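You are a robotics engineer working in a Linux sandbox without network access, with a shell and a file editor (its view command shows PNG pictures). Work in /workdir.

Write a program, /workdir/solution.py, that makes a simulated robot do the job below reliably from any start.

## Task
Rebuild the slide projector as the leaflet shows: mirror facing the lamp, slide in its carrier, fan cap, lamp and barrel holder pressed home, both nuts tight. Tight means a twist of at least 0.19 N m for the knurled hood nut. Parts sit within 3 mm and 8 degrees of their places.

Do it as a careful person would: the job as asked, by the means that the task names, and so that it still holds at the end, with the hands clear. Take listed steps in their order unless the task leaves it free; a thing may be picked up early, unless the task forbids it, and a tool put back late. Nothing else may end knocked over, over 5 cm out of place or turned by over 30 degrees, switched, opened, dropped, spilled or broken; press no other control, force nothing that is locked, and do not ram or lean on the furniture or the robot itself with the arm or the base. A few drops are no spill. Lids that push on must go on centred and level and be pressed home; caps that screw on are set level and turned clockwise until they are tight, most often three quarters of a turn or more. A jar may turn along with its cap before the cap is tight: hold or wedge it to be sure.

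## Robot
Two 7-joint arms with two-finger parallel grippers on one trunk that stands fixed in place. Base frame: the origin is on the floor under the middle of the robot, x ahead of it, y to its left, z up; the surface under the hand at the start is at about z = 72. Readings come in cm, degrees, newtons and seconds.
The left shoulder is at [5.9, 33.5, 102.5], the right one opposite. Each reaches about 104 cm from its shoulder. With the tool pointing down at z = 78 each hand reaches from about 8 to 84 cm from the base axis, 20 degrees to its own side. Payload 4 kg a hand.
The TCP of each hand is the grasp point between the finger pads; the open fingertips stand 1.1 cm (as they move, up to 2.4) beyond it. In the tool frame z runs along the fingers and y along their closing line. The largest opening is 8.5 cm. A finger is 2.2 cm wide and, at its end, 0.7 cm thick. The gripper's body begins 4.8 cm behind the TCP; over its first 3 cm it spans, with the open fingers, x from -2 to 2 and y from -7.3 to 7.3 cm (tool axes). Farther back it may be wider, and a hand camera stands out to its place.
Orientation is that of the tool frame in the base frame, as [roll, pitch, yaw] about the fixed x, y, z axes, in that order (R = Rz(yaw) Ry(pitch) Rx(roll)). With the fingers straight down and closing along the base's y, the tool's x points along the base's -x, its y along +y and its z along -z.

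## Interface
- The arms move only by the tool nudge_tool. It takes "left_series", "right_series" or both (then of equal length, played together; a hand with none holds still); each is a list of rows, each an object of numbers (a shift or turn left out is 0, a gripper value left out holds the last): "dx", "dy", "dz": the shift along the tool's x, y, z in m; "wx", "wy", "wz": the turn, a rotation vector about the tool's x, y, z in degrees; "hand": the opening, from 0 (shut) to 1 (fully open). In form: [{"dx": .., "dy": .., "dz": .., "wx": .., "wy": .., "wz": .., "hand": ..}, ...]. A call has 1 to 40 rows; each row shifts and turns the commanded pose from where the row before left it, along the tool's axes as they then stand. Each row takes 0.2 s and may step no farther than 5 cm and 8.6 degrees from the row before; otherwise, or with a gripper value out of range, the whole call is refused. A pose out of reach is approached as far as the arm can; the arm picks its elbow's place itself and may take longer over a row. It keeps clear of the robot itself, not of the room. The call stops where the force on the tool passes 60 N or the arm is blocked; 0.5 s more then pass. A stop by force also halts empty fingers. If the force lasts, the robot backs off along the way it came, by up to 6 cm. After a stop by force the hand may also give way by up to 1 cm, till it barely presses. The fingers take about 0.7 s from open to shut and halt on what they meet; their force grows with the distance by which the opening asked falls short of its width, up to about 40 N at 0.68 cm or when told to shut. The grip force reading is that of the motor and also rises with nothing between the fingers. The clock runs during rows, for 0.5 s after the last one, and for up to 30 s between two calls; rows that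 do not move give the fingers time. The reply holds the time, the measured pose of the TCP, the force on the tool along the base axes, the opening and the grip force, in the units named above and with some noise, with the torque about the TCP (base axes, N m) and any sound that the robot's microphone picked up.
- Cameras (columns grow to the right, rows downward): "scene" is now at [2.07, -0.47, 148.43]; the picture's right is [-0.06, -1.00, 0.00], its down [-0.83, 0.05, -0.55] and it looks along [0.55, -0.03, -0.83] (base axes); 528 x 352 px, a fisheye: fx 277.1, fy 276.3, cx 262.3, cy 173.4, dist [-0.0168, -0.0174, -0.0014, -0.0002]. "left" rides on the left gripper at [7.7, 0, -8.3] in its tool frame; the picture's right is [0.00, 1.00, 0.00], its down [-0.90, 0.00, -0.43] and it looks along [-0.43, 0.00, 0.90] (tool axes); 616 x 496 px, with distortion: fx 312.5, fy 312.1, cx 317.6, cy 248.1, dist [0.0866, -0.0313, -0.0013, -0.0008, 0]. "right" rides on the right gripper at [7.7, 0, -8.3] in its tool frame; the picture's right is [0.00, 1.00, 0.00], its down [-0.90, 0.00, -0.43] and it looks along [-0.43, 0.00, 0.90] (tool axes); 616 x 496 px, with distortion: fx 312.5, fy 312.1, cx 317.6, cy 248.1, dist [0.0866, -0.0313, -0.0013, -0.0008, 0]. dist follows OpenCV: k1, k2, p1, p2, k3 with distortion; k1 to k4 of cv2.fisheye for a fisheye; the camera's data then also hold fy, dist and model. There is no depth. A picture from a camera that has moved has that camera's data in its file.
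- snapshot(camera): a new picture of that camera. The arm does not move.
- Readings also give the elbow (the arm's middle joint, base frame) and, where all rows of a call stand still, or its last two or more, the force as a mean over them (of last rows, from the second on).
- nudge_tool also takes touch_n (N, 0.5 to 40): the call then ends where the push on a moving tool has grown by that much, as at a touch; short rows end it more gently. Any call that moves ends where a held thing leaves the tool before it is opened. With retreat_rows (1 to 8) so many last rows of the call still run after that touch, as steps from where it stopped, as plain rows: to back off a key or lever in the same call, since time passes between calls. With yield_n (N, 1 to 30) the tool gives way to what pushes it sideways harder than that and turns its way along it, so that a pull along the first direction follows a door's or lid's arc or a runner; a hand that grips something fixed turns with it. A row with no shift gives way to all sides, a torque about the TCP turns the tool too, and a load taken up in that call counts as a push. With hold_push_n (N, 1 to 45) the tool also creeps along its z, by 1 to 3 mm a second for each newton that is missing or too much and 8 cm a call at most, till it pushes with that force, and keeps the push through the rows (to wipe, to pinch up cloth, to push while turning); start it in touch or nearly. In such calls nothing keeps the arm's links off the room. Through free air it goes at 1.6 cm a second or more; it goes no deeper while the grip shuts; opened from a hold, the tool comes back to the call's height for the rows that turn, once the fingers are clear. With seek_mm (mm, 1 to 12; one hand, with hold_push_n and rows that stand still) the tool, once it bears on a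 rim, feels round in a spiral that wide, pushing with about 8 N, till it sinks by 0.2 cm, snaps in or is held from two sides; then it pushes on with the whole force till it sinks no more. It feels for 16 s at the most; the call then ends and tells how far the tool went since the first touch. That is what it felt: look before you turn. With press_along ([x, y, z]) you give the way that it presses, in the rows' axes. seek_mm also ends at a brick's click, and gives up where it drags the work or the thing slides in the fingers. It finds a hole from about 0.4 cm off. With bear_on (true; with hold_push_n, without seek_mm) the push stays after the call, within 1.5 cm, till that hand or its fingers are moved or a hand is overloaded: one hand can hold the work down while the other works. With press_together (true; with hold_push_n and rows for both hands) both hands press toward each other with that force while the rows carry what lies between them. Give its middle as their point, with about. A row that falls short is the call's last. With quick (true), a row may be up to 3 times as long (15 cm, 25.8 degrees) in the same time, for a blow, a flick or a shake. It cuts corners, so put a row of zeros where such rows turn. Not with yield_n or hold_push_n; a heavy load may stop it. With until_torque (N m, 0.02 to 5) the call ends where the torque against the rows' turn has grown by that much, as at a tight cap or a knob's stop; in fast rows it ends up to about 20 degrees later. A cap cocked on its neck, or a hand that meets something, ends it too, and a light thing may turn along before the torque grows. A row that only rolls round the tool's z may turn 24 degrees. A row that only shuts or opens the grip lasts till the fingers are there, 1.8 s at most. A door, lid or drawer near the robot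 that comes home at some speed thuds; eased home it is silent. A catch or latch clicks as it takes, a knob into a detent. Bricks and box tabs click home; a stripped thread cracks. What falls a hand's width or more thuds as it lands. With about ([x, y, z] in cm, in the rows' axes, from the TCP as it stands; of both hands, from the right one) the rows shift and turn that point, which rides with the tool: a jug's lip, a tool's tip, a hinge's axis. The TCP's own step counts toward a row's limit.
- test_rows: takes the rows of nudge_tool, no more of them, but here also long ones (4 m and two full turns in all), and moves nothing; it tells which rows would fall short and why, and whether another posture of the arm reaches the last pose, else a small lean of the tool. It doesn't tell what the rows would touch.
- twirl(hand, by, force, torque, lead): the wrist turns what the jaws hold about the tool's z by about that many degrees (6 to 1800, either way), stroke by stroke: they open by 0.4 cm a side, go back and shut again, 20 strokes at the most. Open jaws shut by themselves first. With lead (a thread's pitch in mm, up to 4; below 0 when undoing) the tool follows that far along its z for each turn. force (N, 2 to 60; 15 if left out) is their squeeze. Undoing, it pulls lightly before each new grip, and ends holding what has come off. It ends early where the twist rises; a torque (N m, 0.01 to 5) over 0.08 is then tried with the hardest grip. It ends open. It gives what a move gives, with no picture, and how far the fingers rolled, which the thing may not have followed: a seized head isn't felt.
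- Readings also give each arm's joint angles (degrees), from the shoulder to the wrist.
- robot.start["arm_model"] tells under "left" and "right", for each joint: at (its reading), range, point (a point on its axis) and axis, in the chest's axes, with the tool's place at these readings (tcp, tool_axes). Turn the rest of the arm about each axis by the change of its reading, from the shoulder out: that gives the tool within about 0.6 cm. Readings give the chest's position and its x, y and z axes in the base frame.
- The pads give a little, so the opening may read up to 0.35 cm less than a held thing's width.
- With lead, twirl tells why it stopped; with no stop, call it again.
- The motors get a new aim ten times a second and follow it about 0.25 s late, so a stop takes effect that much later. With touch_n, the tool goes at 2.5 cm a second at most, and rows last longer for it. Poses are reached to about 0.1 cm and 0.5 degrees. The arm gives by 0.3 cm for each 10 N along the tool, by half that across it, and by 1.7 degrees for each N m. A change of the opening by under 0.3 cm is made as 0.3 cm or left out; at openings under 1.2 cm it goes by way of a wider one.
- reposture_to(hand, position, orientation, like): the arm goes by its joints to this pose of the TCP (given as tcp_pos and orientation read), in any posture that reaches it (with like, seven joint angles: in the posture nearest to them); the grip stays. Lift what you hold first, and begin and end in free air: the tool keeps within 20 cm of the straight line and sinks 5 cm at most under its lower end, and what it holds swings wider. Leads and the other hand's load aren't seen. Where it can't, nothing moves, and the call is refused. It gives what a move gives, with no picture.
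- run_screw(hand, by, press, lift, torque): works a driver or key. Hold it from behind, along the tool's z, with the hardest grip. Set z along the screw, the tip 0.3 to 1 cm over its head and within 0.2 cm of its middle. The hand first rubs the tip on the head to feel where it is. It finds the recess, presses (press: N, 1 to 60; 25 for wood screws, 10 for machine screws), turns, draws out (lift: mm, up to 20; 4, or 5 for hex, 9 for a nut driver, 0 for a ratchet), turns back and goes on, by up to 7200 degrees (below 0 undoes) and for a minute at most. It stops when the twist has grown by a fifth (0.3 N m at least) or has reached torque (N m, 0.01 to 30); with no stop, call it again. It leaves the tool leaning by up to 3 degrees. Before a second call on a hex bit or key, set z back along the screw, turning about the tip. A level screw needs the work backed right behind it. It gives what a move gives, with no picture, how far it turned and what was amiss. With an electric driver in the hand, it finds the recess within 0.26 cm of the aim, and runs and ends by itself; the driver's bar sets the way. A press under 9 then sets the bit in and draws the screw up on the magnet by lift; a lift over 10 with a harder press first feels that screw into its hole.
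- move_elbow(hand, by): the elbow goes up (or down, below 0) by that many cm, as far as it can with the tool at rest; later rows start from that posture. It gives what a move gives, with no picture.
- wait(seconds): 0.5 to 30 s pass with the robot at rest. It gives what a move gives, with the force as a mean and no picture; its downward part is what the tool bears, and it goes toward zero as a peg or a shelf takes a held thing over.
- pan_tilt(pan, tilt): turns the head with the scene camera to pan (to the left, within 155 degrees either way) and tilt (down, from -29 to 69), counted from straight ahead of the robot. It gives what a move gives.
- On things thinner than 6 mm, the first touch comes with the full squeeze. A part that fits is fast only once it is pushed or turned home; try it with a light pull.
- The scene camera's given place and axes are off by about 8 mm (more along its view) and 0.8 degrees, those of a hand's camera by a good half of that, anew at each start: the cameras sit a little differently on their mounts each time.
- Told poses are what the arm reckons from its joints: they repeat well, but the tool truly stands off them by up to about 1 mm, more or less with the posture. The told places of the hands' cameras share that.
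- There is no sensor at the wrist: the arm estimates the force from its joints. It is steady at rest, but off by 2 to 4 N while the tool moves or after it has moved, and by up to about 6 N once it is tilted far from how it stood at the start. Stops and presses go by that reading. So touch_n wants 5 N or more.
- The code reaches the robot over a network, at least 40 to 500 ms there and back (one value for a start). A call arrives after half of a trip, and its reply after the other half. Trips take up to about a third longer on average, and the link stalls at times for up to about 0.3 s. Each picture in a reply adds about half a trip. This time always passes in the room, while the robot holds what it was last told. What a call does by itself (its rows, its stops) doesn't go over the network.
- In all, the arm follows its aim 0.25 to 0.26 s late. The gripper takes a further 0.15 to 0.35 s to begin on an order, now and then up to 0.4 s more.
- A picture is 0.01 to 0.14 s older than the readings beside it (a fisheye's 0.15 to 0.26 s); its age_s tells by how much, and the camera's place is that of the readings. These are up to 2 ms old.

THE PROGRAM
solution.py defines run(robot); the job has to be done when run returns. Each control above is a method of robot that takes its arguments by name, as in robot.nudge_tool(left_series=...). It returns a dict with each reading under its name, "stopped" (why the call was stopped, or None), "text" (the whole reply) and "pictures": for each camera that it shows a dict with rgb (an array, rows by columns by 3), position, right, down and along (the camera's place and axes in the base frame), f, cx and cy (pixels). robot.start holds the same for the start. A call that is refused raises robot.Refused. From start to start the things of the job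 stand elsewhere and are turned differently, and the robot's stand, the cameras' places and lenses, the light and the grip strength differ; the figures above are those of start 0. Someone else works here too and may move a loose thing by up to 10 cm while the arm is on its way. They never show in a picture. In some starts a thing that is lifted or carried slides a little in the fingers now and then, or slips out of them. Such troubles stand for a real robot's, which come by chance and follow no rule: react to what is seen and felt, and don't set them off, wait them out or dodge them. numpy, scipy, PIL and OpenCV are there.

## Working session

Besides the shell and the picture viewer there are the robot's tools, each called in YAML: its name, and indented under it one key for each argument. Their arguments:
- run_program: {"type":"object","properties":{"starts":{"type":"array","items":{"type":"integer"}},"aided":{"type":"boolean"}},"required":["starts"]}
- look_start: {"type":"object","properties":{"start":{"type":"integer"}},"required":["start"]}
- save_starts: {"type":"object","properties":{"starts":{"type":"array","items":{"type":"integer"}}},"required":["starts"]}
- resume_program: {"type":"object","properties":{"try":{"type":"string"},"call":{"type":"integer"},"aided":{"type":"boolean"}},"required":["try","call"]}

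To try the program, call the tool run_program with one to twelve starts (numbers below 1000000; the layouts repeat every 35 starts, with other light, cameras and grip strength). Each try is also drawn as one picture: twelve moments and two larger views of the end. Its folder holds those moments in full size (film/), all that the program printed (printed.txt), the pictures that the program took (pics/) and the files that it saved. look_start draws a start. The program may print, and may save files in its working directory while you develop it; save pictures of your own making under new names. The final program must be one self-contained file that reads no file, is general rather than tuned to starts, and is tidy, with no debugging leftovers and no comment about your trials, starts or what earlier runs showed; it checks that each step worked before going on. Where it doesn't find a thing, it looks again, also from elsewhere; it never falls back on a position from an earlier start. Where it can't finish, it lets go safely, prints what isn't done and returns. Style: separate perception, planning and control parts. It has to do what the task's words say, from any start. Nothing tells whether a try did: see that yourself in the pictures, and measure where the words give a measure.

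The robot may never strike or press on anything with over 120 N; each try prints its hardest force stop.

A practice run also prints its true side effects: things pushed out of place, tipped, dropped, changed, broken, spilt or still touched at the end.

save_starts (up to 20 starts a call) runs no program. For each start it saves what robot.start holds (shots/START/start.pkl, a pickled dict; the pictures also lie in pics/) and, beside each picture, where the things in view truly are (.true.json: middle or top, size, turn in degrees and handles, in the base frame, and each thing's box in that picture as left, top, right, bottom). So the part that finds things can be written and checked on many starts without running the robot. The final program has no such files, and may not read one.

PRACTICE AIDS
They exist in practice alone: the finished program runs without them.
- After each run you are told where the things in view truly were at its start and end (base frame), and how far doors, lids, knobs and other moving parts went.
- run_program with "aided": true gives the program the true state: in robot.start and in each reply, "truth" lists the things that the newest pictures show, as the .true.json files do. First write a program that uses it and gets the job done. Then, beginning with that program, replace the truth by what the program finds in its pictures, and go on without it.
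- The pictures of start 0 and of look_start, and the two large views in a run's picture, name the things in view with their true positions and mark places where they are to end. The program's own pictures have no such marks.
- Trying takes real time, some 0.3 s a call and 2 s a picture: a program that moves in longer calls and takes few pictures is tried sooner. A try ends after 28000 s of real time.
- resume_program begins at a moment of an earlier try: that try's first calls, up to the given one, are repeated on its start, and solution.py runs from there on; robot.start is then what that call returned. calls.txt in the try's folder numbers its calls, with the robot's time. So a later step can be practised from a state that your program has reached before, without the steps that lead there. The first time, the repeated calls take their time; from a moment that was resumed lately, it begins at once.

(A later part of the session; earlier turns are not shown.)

View /workdir/dev/m.png

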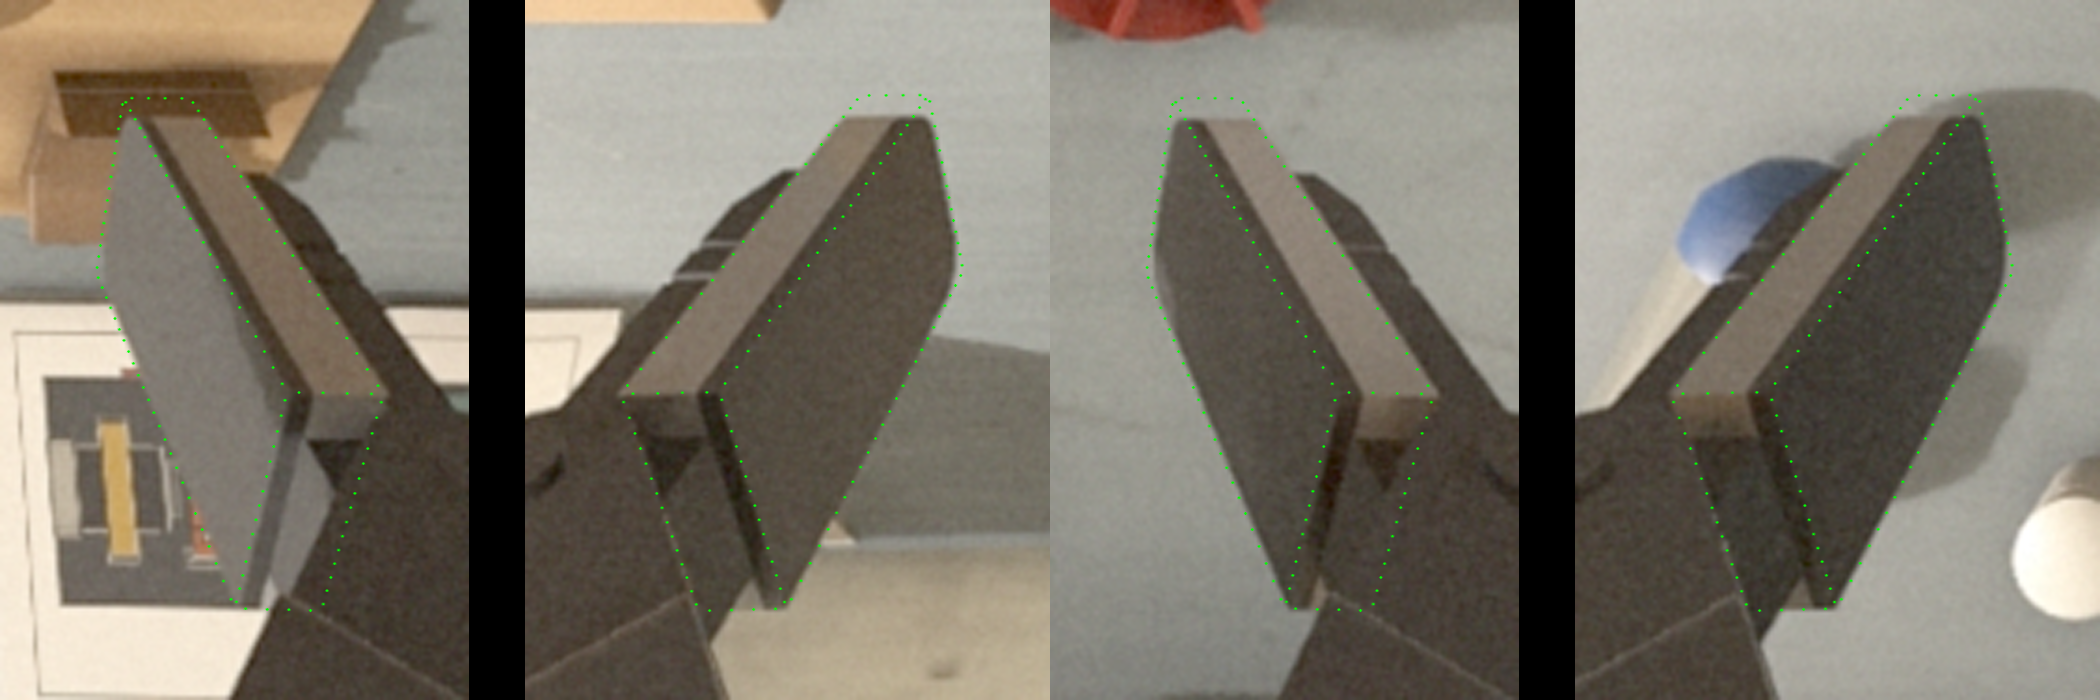

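```bash
cd /workdir; ls -la . src dev runs
```

```text
.:
total 52
drwxr-xr-x  8 agent agent  4096 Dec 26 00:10 .
drwxr-xr-x 22 root  root   4096 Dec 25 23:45 ..
drwxr-xr-x  2 agent agent  4096 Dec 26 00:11 dev
drwxr-xr-x  2 agent agent  4096 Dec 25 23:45 pics
drwxr-xr-x  7 agent agent  4096 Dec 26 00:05 runs
drwxr-xr-x 37 agent agent  4096 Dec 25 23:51 shots
-rw-r--r--  1 agent agent 15561 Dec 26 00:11 solution.py
drwxr-xr-x  2 agent agent  4096 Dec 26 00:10 src
drwxr-xr-x  3 agent agent  4096 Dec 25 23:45 start0

dev:
total 7368
drwxr-xr-x 2 agent agent    4096 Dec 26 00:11 .
drwxr-xr-x 8 agent agent    4096 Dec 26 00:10 ..
-rw-r--r-- 1 agent agent    1605 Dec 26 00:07 ba0.py
-rw-r--r-- 1 agent agent    2156 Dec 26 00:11 base.pkl
-rwxr-xr-x 1 agent agent     167 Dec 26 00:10 build.sh
-rw-r--r-- 1 agent agent    1038 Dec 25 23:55 cam.py
-rw-r--r-- 1 agent agent   15561 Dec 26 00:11 core.py
-rw-r--r-- 1 agent agent    4031 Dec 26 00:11 dimfit.py
-rw-r--r-- 1 agent agent    2561 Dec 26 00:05 e1.py
-rw-r--r-- 1 agent agent    2505 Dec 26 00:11 fitbase.py
-rw-r--r-- 1 agent agent     338 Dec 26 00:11 fitfing.py
-rw-r--r-- 1 agent agent    2612 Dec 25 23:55 lib0.py
-rw-r--r-- 1 agent agent 1345147 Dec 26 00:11 m.png
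-rw-r--r-- 1 agent agent 4032321 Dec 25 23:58 m1.png
-rw-r--r-- 1 agent agent     973 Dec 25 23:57 mont.py
-rw-r--r-- 1 agent agent    1473 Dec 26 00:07 ortho.py
-rw-r--r-- 1 agent agent 2049660 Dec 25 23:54 r.png
-rw-r--r-- 1 agent agent     552 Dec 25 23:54 tab.py
-rw-r--r-- 1 agent agent   35383 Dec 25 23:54 tab.txt

runs:
total 28
drwxr-xr-x 7 agent agent 4096 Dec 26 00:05 .
drwxr-xr-x 8 agent agent 4096 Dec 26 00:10 ..
drwxr-xr-x 3 agent agent 4096 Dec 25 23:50 002_start1
drwxr-xr-x 4 agent agent 4096 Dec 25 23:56 004_start0
drwxr-xr-x 4 agent agent 4096 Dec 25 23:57 005_start0
drwxr-xr-x 4 agent agent 4096 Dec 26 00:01 006_start0
drwxr-xr-x 4 agent agent 4096 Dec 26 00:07 007_start0

src:
total 28
drwxr-xr-x 2 agent agent 4096 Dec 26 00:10 .
drwxr-xr-x 8 agent agent 4096 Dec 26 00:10 ..
-rw-r--r-- 1 agent agent  783 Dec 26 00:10 00_head.py
-rw-r--r-- 1 agent agent 7632 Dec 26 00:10 10_geometry.py
-rw-r--r-- 1 agent agent 7146 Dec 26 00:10 30_edges.py
```

```bash
cd /workdir; cat src/*.py
```

```text
"""Rebuild the slide projector in the order of its leaflet.

The file has five parts:
  geometry    poses, convex solids and the shapes of the parts, the base and the gripper
  perception  finds those shapes in the hand cameras' pictures and fits their poses
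  planning    arm kinematics, clearances and the choice of hand, grasp and way
  control     moves the arms, picks parts up and seats them
  job         the leaflet's steps, each checked before the next begins

Lengths are in cm, angles in degrees, forces in newtons; poses are 4 x 4 matrices.
"""
from dataclasses import dataclass, field, replace
from functools import lru_cache
from itertools import product

import cv2
import numpy as np
from scipy.spatial import ConvexHull
from scipy.spatial.transform import Rotation


# ======================================================================================
# Geometry: poses and solids
# ======================================================================================

X, Y, Z = np.eye(3)


def unit(v):
    v = np.asarray(v, float)
    return v / np.maximum(np.linalg.norm(v, axis=-1, keepdims=True), 1e-12)


def pose_of(position=(0, 0, 0), rotation=None):
    pose = np.eye(4)
    pose[:3, 3] = position
    if rotation is not None:
        pose[:3, :3] = rotation
    return pose


def shift(x=0.0, y=0.0, z=0.0):
    return pose_of((x, y, z))


def turn(axis, degrees=1.0):
    """The rotation by the rotation vector axis * degrees, as a pose."""
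    return pose_of(rotation=Rotation.from_rotvec(np.multiply(axis, degrees), degrees=True).as_matrix())


def inverse(pose):
    return pose_of(-pose[:3, 3] @ pose[:3, :3], pose[:3, :3].T)


def apply(pose, points):
    return np.asarray(points, float) @ pose[:3, :3].T + pose[:3, 3]


def rotation_vector(pose):
    return Rotation.from_matrix(pose[..., :3, :3]).as_rotvec(degrees=True)


def offset_between(start, end):
    """Shift and rotation vector, in the outer frame's axes, that take start to end."""
    return np.r_[end[:3, 3] - start[:3, 3], rotation_vector(end[:3, :3] @ start[:3, :3].T)]


def offset_by(pose, offset):
    """The pose shifted and turned about its own origin; undoes offset_between."""
    return pose_of(pose[:3, 3] + offset[:3], turn(offset[3:])[:3, :3] @ pose[:3, :3])


def apart(a, b):
    """Distance and angle between two poses."""
    offset = offset_between(a, b)
    return np.linalg.norm(offset[:3]), np.linalg.norm(offset[3:])


def angle_between(a, b):
    return np.degrees(np.arccos(np.clip(unit(a) @ unit(b), -1, 1)))


class Solid:
    """The convex hull of some points, in one colour."""

    def __init__(self, points, colour):
        self.points, self.colour = np.asarray(points, float), colour
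        self.hull = ConvexHull(self.points)
        _, first = np.unique(self.hull.equations.round(4) + 0.0, axis=0, return_index=True)
        self.planes = self.hull.equations[first]

    def edges(self):
        """Each edge as its two corners' indices and the normals of its two faces."""
        normals = self.hull.equations[:, :3]
        for face, (corners, neighbours) in enumerate(zip(self.hull.simplices, self.hull.neighbors)):
            for k, other in enumerate(neighbours):
                if other > face and normals[face] @ normals[other] < 0.9999:
                    yield corners[k - 1], corners[k - 2], normals[face], normals[other]


def box(xs, ys, zs, colour):
    """A box from its extents; a single number stands for plus and minus that much."""
    return Solid(list(product(*[(-e, e) if np.isscalar(e) else e for e in (xs, ys, zs)])), colour)


def lathe(profile, colour, at=(0, 0), sides=32):
    """A body of revolution about an upright axis, from (z, radius) pairs."""
    angles = np.arange(sides) * 2 * np.pi / sides
    return Solid([(at[0] + r * np.cos(a), at[1] + r * np.sin(a), z) for z, r in profile for a in angles], colour)


def rod(zs, radius, colour, at=(0, 0), sides=32):
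    return lathe([(z, radius) for z in zs], colour, at, sides)


def spot(z, radius, colour="hole", at=(0, 0)):
    """A hole or a pane, drawn as a flat disc on a face."""
    return rod((z - 0.012, z + 0.012), radius, colour, at, sides=24)


def moved(pose, solids):
    return [Solid(apply(pose, s.points), s.colour) for s in solids]


def mirrored(solids):
    """The solids together with their mirror images across y = 0."""
    return solids + [Solid(s.points * (1, -1, 1), s.colour) for s in solids]


class Shape:
    """A union of solids, with points sampled along its edges and over its skin."""

    def __init__(self, solids, spacing):
        self.solids, self.spacing = solids, spacing
        self.planes = np.vstack([s.planes for s in solids])
        self.firsts = np.cumsum([0] + [len(s.planes) for s in solids[:-1]])
        self.colours = np.array([s.colour for s in solids])
        self.corners = np.vstack([s.points for s in solids])
        self.middle = (self.corners.min(0) + self.corners.max(0)) / 2
        self.radius = np.linalg.norm(self.corners - self.middle, axis=1).max()

    def depths(self, points):
        """How far each point lies outside each solid; below zero it is inside."""
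        return np.maximum.reduceat(points @ self.planes[:, :3].T + self.planes[:, 3], self.firsts, axis=1)

    def distance(self, points):
        return self.depths(points).min(1)

    def hides(self, eye, points, margin):
        """Whether the shape, grown by margin, stands between the eye and each point."""
        normals = self.planes[:, :3].astype(np.float32)
        at_eye = (normals @ eye + self.planes[:, 3] - margin).astype(np.float32)
        slope = (points - eye).astype(np.float32) @ normals.T
        slope[slope == 0] = 1e-9
        crossing = -at_eye / slope
        enter = np.maximum.reduceat(np.where(slope < 0, crossing, 0), self.firsts, axis=1)
        leave = np.minimum.reduceat(np.where(slope > 0, crossing, 1), self.firsts, axis=1)
        return (np.maximum(enter, 0) < np.minimum(leave, 1)).any(1)

    @property
    @lru_cache(maxsize=None)
    def outline(self):
        """Edge samples: points, tangents, the normals on both sides, lengths and solids."""
        rows = []
        for index, solid in enumerate(self.solids):
            for a, b, left, right in solid.edges():
                start, run = solid.points[a], solid.points[b] - solid.points[a]
                length = np.linalg.norm(run)
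                count = max(1, round(length / self.spacing))
                if length > 0.03:
                    rows += [np.r_[start + run * (k + 0.5) / count, run / length, left, right, length / count, index]
                             for k in range(count)]
        rows = np.array(rows)
        keep = self.distance(rows[:, :3]) > -0.02
        for face, other in ((rows[:, 6:9], rows[:, 9:12]), (rows[:, 9:12], rows[:, 6:9])):
            beyond = rows[:, :3] + 0.04 * unit(other - face * (other * face).sum(1, keepdims=True))
            same_colour = self.colours[rows[:, 13].astype(int), None] == self.colours
            goes_on = ((self.depths(beyond - 0.005 * face) < 0) & same_colour).any(1)
            sharp = (face * other).sum(1) < 0.8
            keep &= ~(sharp & goes_on & (self.distance(beyond + 0.005 * face) > 0))
        rows = rows[keep]
        return rows[:, :3], rows[:, 3:6], rows[:, 6:9], rows[:, 9:12], rows[:, 12], rows[:, 13].astype(int)

    @property
    @lru_cache(maxsize=None)
    def skin(self):
        """Points spread evenly over the outside, with their normals and colours."""
        random = np.random.default_rng(0)
        points, normals, colours = [], [], []
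        for solid in self.solids:
            triangles = solid.points[solid.hull.simplices]
            areas = np.linalg.norm(np.cross(triangles[:, 1] - triangles[:, 0], triangles[:, 2] - triangles[:, 0]), axis=1) / 2
            count = int(areas.sum() / (1.5 * self.spacing) ** 2) + 1
            chosen = np.searchsorted(np.cumsum(areas), (np.arange(count) + 0.5) / count * areas.sum())
            points.append(np.einsum("nk,nkd->nd", random.dirichlet((1, 1, 1), count), triangles[chosen]))
            normals.append(solid.hull.equations[chosen, :3])
            colours += [solid.colour] * count
        points, normals = np.vstack(points), np.vstack(normals)
        outside = self.distance(points + 0.005 * normals) > 0
        return points[outside], normals[outside], np.array(colours)[outside]


# ======================================================================================
# Perception: views and the fitting of a shape's edges to them
# ======================================================================================

CAMERA_IN_TOOL = shift(7.7, 0, -8.35) @ turn(Y, -25.5) @ turn(Z, 90)


class Camera:
    """A hand camera and what has been learnt about how it sits on its mount."""

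    def __init__(self):
        self.mount = CAMERA_IN_TOOL.copy()


class View:
    """One picture of a hand camera, with the tool's pose and opening when it was taken."""

    def __init__(self, picture, camera, gap):
        self.camera, self.gap, self.rgb = camera, gap, picture["rgb"]
        axes = np.column_stack([picture["right"], picture["down"], picture["along"]])
        self.tool = pose_of(picture["position"], Rotation.from_matrix(axes).as_matrix()) @ inverse(CAMERA_IN_TOOL)
        self.focal = np.array([picture["f"], picture.get("fy", picture["f"])])
        self.centre = np.array([picture["cx"], picture["cy"]])
        self.distortion = np.array(picture["dist"], float)
        self.size = np.array(self.rgb.shape[1::-1])
        self.tone = cv2.GaussianBlur(np.sqrt(self.rgb.astype(np.float32) + 6) * 16, (0, 0), 0.6)

    @property
    def pose(self):
        return self.tool @ self.camera.mount

    @property
    def eye(self):
        return self.pose[:3, 3]

    def project(self, points):
        """Pixels of points; those far outside the field of view get (-100, -100)."""
        local = apply(inverse(self.pose), points)
        x, y = np.moveaxis(local[..., :2] / np.maximum(local[..., 2:], 1e-3), -1, 0)
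        k1, k2, p1, p2, k3 = self.distortion
        r2 = np.minimum(x * x + y * y, 2.5)
        gain = 1 + r2 * (k1 + r2 * (k2 + r2 * k3))
        bent = np.stack([x * gain + 2 * p1 * x * y + p2 * (r2 + 2 * x * x),
                         y * gain + 2 * p2 * x * y + p1 * (r2 + 2 * y * y)], -1)
        return np.where(r2[..., None] < 2.5, bent * self.focal + self.centre, -100.0)

    def rays(self, pixels):
        matrix = np.array([[self.focal[0], 0, self.centre[0]], [0, self.focal[1], self.centre[1]], [0, 0, 1]])
        flat = cv2.undistortPoints(np.asarray(pixels, float).reshape(-1, 1, 2), matrix, self.distortion)[:, 0]
        return unit(np.c_[flat, np.ones(len(flat))] @ self.pose[:3, :3].T)

    def on_level(self, pixels, z):
        """Where the rays through these pixels meet the level z."""
        rays = self.rays(pixels)
        return self.eye + rays * (z - self.eye[2]) / np.minimum(rays[:, 2:], -1e-3)

    def inside(self, pixels, border=3):
        return ((pixels >= border) & (pixels < self.size - border)).all(-1)

    def in_sight(self, points, others):
        """Whether points are in the picture and hidden by none of the (shape, pose, margin)."""
        seen = self.inside(self.project(points))
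        for shape, pose, margin in others:
            index = np.flatnonzero(seen)
            eye, local = apply(inverse(pose), self.eye), apply(inverse(pose), points[index])
            run = local - eye
            nearest = np.clip(run @ (shape.middle - eye) / (run * run).sum(1), 0, 1)
            near = np.linalg.norm(eye + nearest[:, None] * run - shape.middle, axis=1) < shape.radius + 0.3
            if near.any():
                seen[index[near]] = ~shape.hides(eye, local[near], margin)
        return seen


def sample(image, pixels):
    """An image's values at a (rows, columns, 2) array of pixel positions."""
    pixels = pixels.astype(np.float32)
    return cv2.remap(image, pixels[..., 0], pixels[..., 1], cv2.INTER_LINEAR, borderMode=cv2.BORDER_REPLICATE)


class Contour:
    """Those edge samples of a posed shape that one view can show."""

    def __init__(self, view, shape, pose, others):
        points, tangents, left, right, lengths, _ = shape.outline
        sight = unit(apply(inverse(pose), view.eye) - points)
        facing_left, facing_right = (left * sight).sum(1), (right * sight).sum(1)
        silhouette = facing_left * facing_right < 0
        crease = ((left * right).sum(1) < 0.8) & (facing_left > 0) & (facing_right > 0)
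        foreshortening = np.linalg.norm(np.cross(tangents, sight), axis=1)
        index = np.flatnonzero((silhouette | crease) & (foreshortening > 0.25))
        index = index[view.in_sight(apply(pose, points[index] + 0.03 * sight[index]), [(shape, pose, -0.015)] + others)]
        self.view, self.index = view, index
        self.points, self.tangents, self.silhouette = points[index], tangents[index], silhouette[index]
        ranges = np.linalg.norm(apply(pose, self.points) - view.eye, axis=1)
        self.lengths = lengths[index] * foreshortening[index] * view.focal[0] / ranges

    def match(self, pose, reach):
        """Search across each edge, reach pixels either way, for the picture's edge.

        Returns the samples, the pixel shift per cm of their movement, the offsets found
        in pixels and how much each of them counts.
        """
        view, points = self.view, apply(pose, self.points)
        pixels = view.project(points)
        motion = np.stack([view.project(points + 0.01 * axis) - pixels for axis in (X, Y, Z)], 1) / 0.01
        along = unit(np.einsum("nd,ndk->nk", self.tangents @ pose[:3, :3].T, motion))
        across = along[:, ::-1] * (1, -1)
        step = max(0.5, reach / 10)
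        offsets = np.arange(-int(reach / step) - 2, int(reach / step) + 3) * step
        line = pixels[:, None] + offsets[:, None] * across[:, None]
        profile = sum(sample(view.tone, line + side * along[:, None]) for side in (-1.2, 0, 1.2)) / 3
        slope = np.linalg.norm(profile[:, 2:] - profile[:, :-2], axis=2) / (2 * step) * max(1.0, step)
        before, here, after = slope[:, :-2], slope[:, 1:-1], slope[:, 2:]
        peaks = np.where((here >= before) & (here > after), here, 0)
        best = (peaks * np.exp(-0.5 * (offsets[2:-2] / (0.6 * reach)) ** 2)).argmax(1)
        rows = np.arange(len(best))
        before, here, after = before[rows, best], here[rows, best], after[rows, best]
        vertex = np.clip(0.5 * (before - after) / np.minimum(before - 2 * here + after, -1e-6), -0.5, 0.5)
        contrast = np.maximum(peaks[rows, best] - 2.5, 0)
        weights = contrast / (contrast + 8) * view.inside(pixels)
        return points, np.einsum("ndk,nk->nd", motion, across), offsets[2:-2][best] + vertex * step, weights


def twist_rows(points, pull, origin):
    """How shifts (cm) and turns (degrees) about origin move the points across their edges."""
    return np.c_[pull, np.radians(np.cross(points - origin, pull))]


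def solve_robustly(rows, offsets, weights, prior, prior_offset, spread):
    """The step that best explains the offsets, outliers aside, and its information matrix."""
    step = np.zeros(rows.shape[1])
    for width in (2 * spread, spread, spread):
        trust = weights / (1 + ((offsets - rows @ step) / width) ** 2) ** 2
        information = rows.T @ (rows * trust[:, None]) + prior
        step = np.linalg.solve(information, rows.T @ (trust * offsets) + prior @ prior_offset)
    return step, information
```

```bash
cd /workdir; cat dev/dimfit.py dev/fitbase.py dev/fitfing.py dev/lib0.py dev/mont.py dev/build.sh
```

```text
import pickle,glob,sys
from core import *
def loadv(f,cam,gap=8.51): 
    v=View(pickle.load(open(f,'rb')),cam,gap); v.name=f.split('/')[-1][:-4]; return v
def tip(g): return np.interp(g,[0,1.72,3.43,5.12,6.83,8.51],[2.43,2.43,2.32,2.09,1.68,1.11])
def fing(p):
    h,t=p['h'],p['tip']
    return mirrored([box(p['w'],(h,h+p['th']),(t-p['l'],t),'pad')])
def bones(g):
    h,t=g/2,tip(g)
    return Shape(mirrored([box(.9,(h+.72,h+1.3),(t-4,t-.7),'b'),box(1.9,(h,h+3.2),(t-9,t-3.9),'b')])+[box(2,4.3,(-9,-4.8),'b')],1)
FP=dict(h=4.255,tip=1.11,w=1.1,th=.65,l=3.75)
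def attach(shape):
    pts,_,_,_,_,sid=shape.outline; out=np.zeros((len(pts),3))
    for s in np.unique(sid):
        so=shape.solids[s]; E=np.array([(a,b) for a,b,_,_ in so.edges()]); A=so.points[E[:,0]];R=so.points[E[:,1]]-A
        for i in np.flatnonzero(sid==s):
            f=np.clip(((pts[i]-A)*R).sum(1)/(R*R).sum(1),0,1);k=np.linalg.norm(A+f[:,None]*R-pts[i],axis=1).argmin(); out[i]=E[k,0],E[k,1],f[k]
    off=np.cumsum([0]+[len(s.points) for s in shape.solids])[sid]
    return out[:,0].astype(int)+off,out[:,1].astype(int)+off,out[:,2:]
def dimjac(fn,p,free,shape):
    a,b,f=attach(shape); J=[]
    for k in free:
        d=(np.vstack([s.points for s in fn({**p,k:p[k]+.01})])-shape.corners)/.01; J.append(d[a]*(1-f)+d[b]*f)
    return np.stack(J,1) if J else np.zeros((len(a),0,3))
def overlay(v,cs,scale=2,crop=None,pad=15):
    im=(255*(v.rgb[...,::-1]/255.)**.6).astype(np.uint8); px=np.vstack([v.project(apply(T,c.points)) for c,T in cs])
    if len(px)==0: return np.zeros((10,10,3),np.uint8)
    lo=np.maximum(px.min(0)-pad,0).astype(int);hi=np.minimum(px.max(0)+pad,v.size).astype(int)
    if crop: scale=crop/max(hi-lo)
    im=cv2.resize(im[lo[1]:hi[1],lo[0]:hi[0]],None,fx=scale,fy=scale,interpolation=cv2.INTER_CUBIC)
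    for q in (px-lo+.5)*scale-.5: cv2.circle(im,(int(round(q[0]*8)),int(round(q[1]*8))),6,(0,255,0),-1,cv2.LINE_AA,3)
    return im
def sheet(ims,cols,f='/workdir/dev/m.png'):
    H=max(i.shape[0] for i in ims);W=max(i.shape[1] for i in ims)
    ims=[cv2.copyMakeBorder(i,0,H-i.shape[0],0,W-i.shape[1],0) for i in ims]
    while len(ims)%cols: ims.append(np.zeros_like(ims[0]))
    cv2.imwrite(f,np.vstack([np.hstack(ims[i:i+cols]) for i in range(0,len(ims),cols)]))
def dimfit(fn,p,T,views,spacing,fixed=(),cam=False,reaches=(8,6,4,3,3,2,2,2),sig=(1,1,1,5,5,5),others=[],intool=False,dsig=.15):
    p=dict(p);p0=dict(p);free=[k for k in p if k not in fixed];T0=T.copy();n=len(free)
    for it,reach in enumerate(reaches):
        sh=Shape(fn(p),spacing);D=dimjac(fn,p,free,sh);A=[];B=[];W=[];CS=[]
        for v in views:
            Tv=v.tool@T if intool else T
            occ=[(bones(v.gap),v.tool,.05)]+([] if intool else [(Shape(fing({**FP,'h':v.gap/2,'tip':tip(v.gap)}),1),v.tool,.1)])+others
            c=Contour(v,sh,Tv,occ);CS.append(c)
            if len(c.points)<5: continue
            pts,g,o,w=c.match(Tv,reach)
            Jd=np.einsum('nkd,nd->nk',D[c.index],g@Tv[:3,:3])*(it>=1)
            Ti=inverse(v.tool); gl=g@v.tool[:3,:3]; pl=apply(Ti,pts)
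            Jp=twist_rows(pl,gl,T[:3,3]) if intool else twist_rows(pts,g,T[:3,3])
            A.append(np.c_[Jp,-twist_rows(pl,gl,v.camera.mount[:3,3])*cam,Jd]);B.append(o);W.append(w*c.lengths/4)
        A,B,W=np.vstack(A),np.concatenate(B),np.concatenate(W)
        prior=np.diag(1/np.r_[sig,[1,1,1,1,1,1],[dsig]*n]**2.)
        st,I=solve_robustly(A,B,W,prior,np.r_[offset_between(T,T0),np.zeros(6),[p0[k]-p[k] for k in free]],max(.6,reach/3))
        T=offset_by(T,st[:6]); views[0].camera.mount=offset_by(views[0].camera.mount,st[6:12])
        for k,d in zip(free,st[12:]): p[k]+=d
    sd=np.sqrt(np.diag(np.linalg.inv(I)))
    print('pose',T[:3,3].round(3),Rotation.from_matrix(T[:3,:3]).as_euler('xyz',degrees=True).round(2),'mount',offset_between(CAMERA_IN_TOOL,views[0].camera.mount).round(3),'med res',np.median(abs(B[W>.2])).round(2))
    print(', '.join(f'{k}={p[k]:.2f}'+('?' if s>.04 else '') for k,s in zip(free,sd[12:])))
    return p,T,CS
from dimfit import *
def base(p):
    g=type('P',(),p); z=g.deck
    S=[box((g.x0,g.x1),g.w,(g.foot,z),'grey'),rod((z,g.sz),g.sr,'white',(g.sx,0)),rod((z,g.mz),g.mr,'navy',(g.fx,0)),lathe([(g.mz,g.fr),(g.fz-.12,g.fr),(g.fz,g.fr-.12)],'steel',(g.fx,0),16),
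       box((g.st0,g.st1),g.stw,(z,g.stz),'grey'),box((g.b0,g.b1),(-g.w-.3,-g.w),(g.bz0,g.bz1),'red'),box((g.l0,g.l1),(-g.w-.02,-g.w),(g.lz0,g.lz1),'white'),box((g.c0,g.c1),g.cw,(z,g.cz),'grey')]
    H=[spot(g.sz,g.shr,at=(g.sx,g.shy)),rod((z,g.pz),g.pr,'steel',(g.px,g.py),24),lathe([(g.pz,g.tr),(g.tz-.2,g.tr),(g.tz,g.tr-.15)],'steel',(g.px,g.py),16),
       box((g.hx-g.hw,g.hx+g.hw),(g.hy0,g.hy1),(z,g.hz),'grey'),spot(g.hz,g.hr,at=(g.hx,g.hy)),
       Solid([(x,y,zz) for x in (g.c0,g.c1) for y,zz in ((g.cv,g.cz),(g.cw,g.cz),(g.cw,g.ct))],'grey'),
       box((g.gx-g.gw,g.gx+g.gw),(g.gy1,g.gy2),(z,g.gz),'grey'),box((g.gx-g.gw,g.gx-g.gi),(g.gy0,g.gy1),(z,g.gz),'grey'),box((g.gx+g.gi,g.gx+g.gw),(g.gy0,g.gy1),(z,g.gz),'grey')]
    for x,y in ((g.k0,g.ky),(g.k1,g.ky)):
        H.append(Solid([(x+a*r,y+b*r,zz) for a in(-1,1) for b in(-1,1) for zz,r in((z,g.kr),(g.kz,g.kr),(g.kt,g.kr*.4))],'grey'))
    for x in (g.s0,g.s1,g.s2,g.s3):
        S.append(box((x-g.ow,x+g.ow),g.y2,(z,g.floor),'black'))
        H+=[box((x-g.ow,x+g.ow),(g.y1,g.y2),(g.floor,g.top),'black'),box((x-g.ow,x-g.iw),(g.y0,g.y1),(g.floor,g.top),'black'),box((x+g.iw,x+g.ow),(g.y0,g.y1),(g.floor,g.top),'black')]
    return S+mirrored(H)
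P=dict(deck=2.5,foot=.4,x0=-14.75,x1=14.75,w=5.6,sz=4.15,sr=1.45,sx=-3.45,mz=3.6,mr=1.4,fx=-10.1,fr=.31,fz=7.4,st0=8.15,st1=8.5,stw=1.35,stz=5.6,b0=8.4,b1=9.9,bz0=.9,bz1=1.8,l0=-8.3,l1=.3,lz0=.8,lz1=1.9,
 c0=9.3,c1=13.5,cw=2.05,cz=4.1,cv=.9,ct=5.3,shr=.22,shy=.6,pz=10.35,pr=.58,px=-11.25,py=3.42,tr=.35,tz=11.75,hx=11.4,hw=.8,hy0=2.05,hy1=3.6,hz=4.8,hr=.34,hy=2.8,gx=6.9,gw=1.1,gi=.75,gy0=2.8,gy1=3.3,gy2=3.7,gz=4.6,
 k0=-13.3,k1=4.2,ky=4.1,kr=.5,kz=3.4,kt=3.9,s0=-6.4,s1=-.45,s2=1.75,s3=3.95,ow=.75,iw=.35,y0=2.0,y1=2.55,y2=2.95,floor=3.45,top=5.9)
cam=Camera(); cam.mount=cam.mount@shift(.5086,.4523,-.2944)@turn([.2338,-.0693,-.0275])
V=[loadv(f'../runs/007_start0/base_{i}.pkl',cam) for i in range(17)]
T=shift(54.5,-3.25,72)@turn(Z,-90)
p,T,CS=dimfit(base,P,T,V,.3,fixed=('x1',),cam=True,sig=(1,1,.001,.001,.001,3),reaches=(5,5,4,3,3,2,2,2,2))
pickle.dump((p,T,cam.mount),open('base.pkl','wb'))
sheet([overlay(V[i],[(CS[i],T)],1.5) for i in (1,6,8,12)],2)
p,T,CS=dimfit(fing,FP,np.eye(4),V,.15,intool=True,sig=(.3,.3,.001,1,1,1))
from dimfit import *
p,T,m=pickle.load(open('base.pkl','rb')); cam=Camera(); cam.mount=m
V=[loadv(f'../runs/007_start0/part_{i}.pkl',cam) for i in (1,11)]
sh=Shape(fing(FP),.15)
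ims=[]
for v in V:
  for s in (0,1):
    one=Shape([sh.solids[s]],.15); ims.append(overlay(v,[(Contour(v,one,v.tool,[]),v.tool)],crop=700,pad=25))
sheet(ims,4)
import numpy as np, cv2, pickle, os, sys, time
from scipy.spatial.transform import Rotation as Rot
def rpy(o): return Rot.from_euler('xyz',o,degrees=True).as_matrix()
def rv(v): return Rot.from_rotvec(v,degrees=True).as_matrix()
def Rz(a): return rv([0,0,a])
def Ry(a): return rv([0,a,0])
def Rx(a): return rv([a,0,0])
DOWN=np.diag([-1.,1,-1])
CAM_P=np.array([7.7,0,-8.3]); CAM_R=np.array([[0,1,0],[-.9029,0,-.4298],[-.4298,0,.9029]]).T
class Bot:
    def __init__(s,robot):
        s.r=robot; s.last=robot.start; s.n=0; s.log=[]
    def pose(s,h): return np.array(s.last[h+'_tcp_pos'],float), rpy(s.last[h+'_orientation'])
    def call(s,name,**k):
        s.last=getattr(s.r,name)(**k); return s.last
    def rows(s,p0,R0,p1,R1,step=4.5,ang=8.0):
        w=Rot.from_matrix(R0.T@R1).as_rotvec(degrees=True)
        n=max(1,int(np.ceil(max(np.linalg.norm(p1-p0)/step,np.linalg.norm(w)/ang))))
        out=[];R=R0
        for i in range(n):
            d=R.T@(p1-p0)/n/100
            out.append(dict(dx=d[0],dy=d[1],dz=d[2],wx=w[0]/n,wy=w[1]/n,wz=w[2]/n)); R=R@rv(w/n)
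        return [{k:float(v) for k,v in r.items()} for r in out]
    def go(s,h,p,R=None,hand=None,step=4.5,ang=8.0,still=0,**k):
        p0,R0=s.pose(h); R=R0 if R is None else R
        rows=s.rows(p0,R0,np.array(p,float),R,step,ang)+[{} for _ in range(still)]
        if hand is not None: rows[0]['hand']=hand
        for i in range(0,len(rows),40):
            o=s.call('nudge_tool',**{h+'_series':rows[i:i+40]},**k)
        p1,R1=s.pose(h)
        print('go',h,np.round(p,2),'err',np.round(p1-p,2),np.round(Rot.from_matrix(R1@R.T).as_rotvec(degrees=True),2),'F',o[h+'_contact_force'],'gap',o[h+'_finger_gap'],o['stopped'],'t',o['t'],'q',o[h+'_joint angles'],list(o.get('pictures',{})))
        return o
    def grip(s,h,a):
        o=s.call('nudge_tool',**{h+'_series':[{'hand':a}]}); print('grip',a,o[h+'_finger_gap'],o[h+'_grip_force']); return o
    def snap(s,c,name):
        o=s.r.snapshot(camera=c); d=dict(o['pictures'][c]); d['reading']={k:v for k,v in o.items() if k not in('pictures',)}
        d['last']={k:v for k,v in s.last.items() if k not in('pictures','arm_model')}
        pickle.dump(d,open(name+'.pkl','wb')); return d
def look_pose(target,dist,az,el):
    "tool pose whose camera looks at target from azimuth az (view heading), el = down-angle"
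    a,e=np.radians([az,el]); along=np.array([np.cos(a)*np.cos(e),np.sin(a)*np.cos(e),-np.sin(e)])
    right=np.array([-np.sin(a),np.cos(a),0]); down=np.cross(along,right)
    Rc=np.array([right,down,along]).T; R=Rc@CAM_R.T
    return np.array(target)-along*dist-R@CAM_P,R
import sys,cv2,pickle,numpy as np
# usage: mont.py cols scale flags files...   flags: r=rotate180, g=gamma, c=crop rows0:360, -=none
cols=int(sys.argv[1]);sc=float(sys.argv[2]);fl=sys.argv[3]
ims=[]
for f in sys.argv[4:]:
    im=pickle.load(open(f,'rb'))['rgb'][...,::-1] if f.endswith('pkl') else cv2.imread(f)
    if 'c' in fl: im=im[:380]
    if 'm' in fl: im=im[120:460,128:508]
    if 'r' in fl: im=im[::-1,::-1]
    if 'g' in fl: im=(255*(im/255.)**.6).astype(np.uint8)
    im=cv2.resize(np.ascontiguousarray(im),None,fx=sc,fy=sc,interpolation=cv2.INTER_CUBIC if sc>1 else cv2.INTER_AREA)
    cv2.putText(im,f.split('/')[-1][:-4],(3,14),0,.5,(0,255,255),1); ims.append(im)
H=max(i.shape[0] for i in ims);W=max(i.shape[1] for i in ims)
ims=[cv2.copyMakeBorder(i,0,H-i.shape[0],0,W-i.shape[1],0) for i in ims]
while len(ims)%cols: ims.append(np.zeros_like(ims[0]))
cv2.imwrite('/workdir/dev/m.png',np.vstack([np.hstack(ims[i:i+cols]) for i in range(0,len(ims),cols)]))
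#!/bin/bash
# build.sh [extra files] -> solution.py ; always also dev/core.py (importable)
cd /workdir; cat src/*.py > dev/core.py; cat dev/core.py "$@" > solution.py
```

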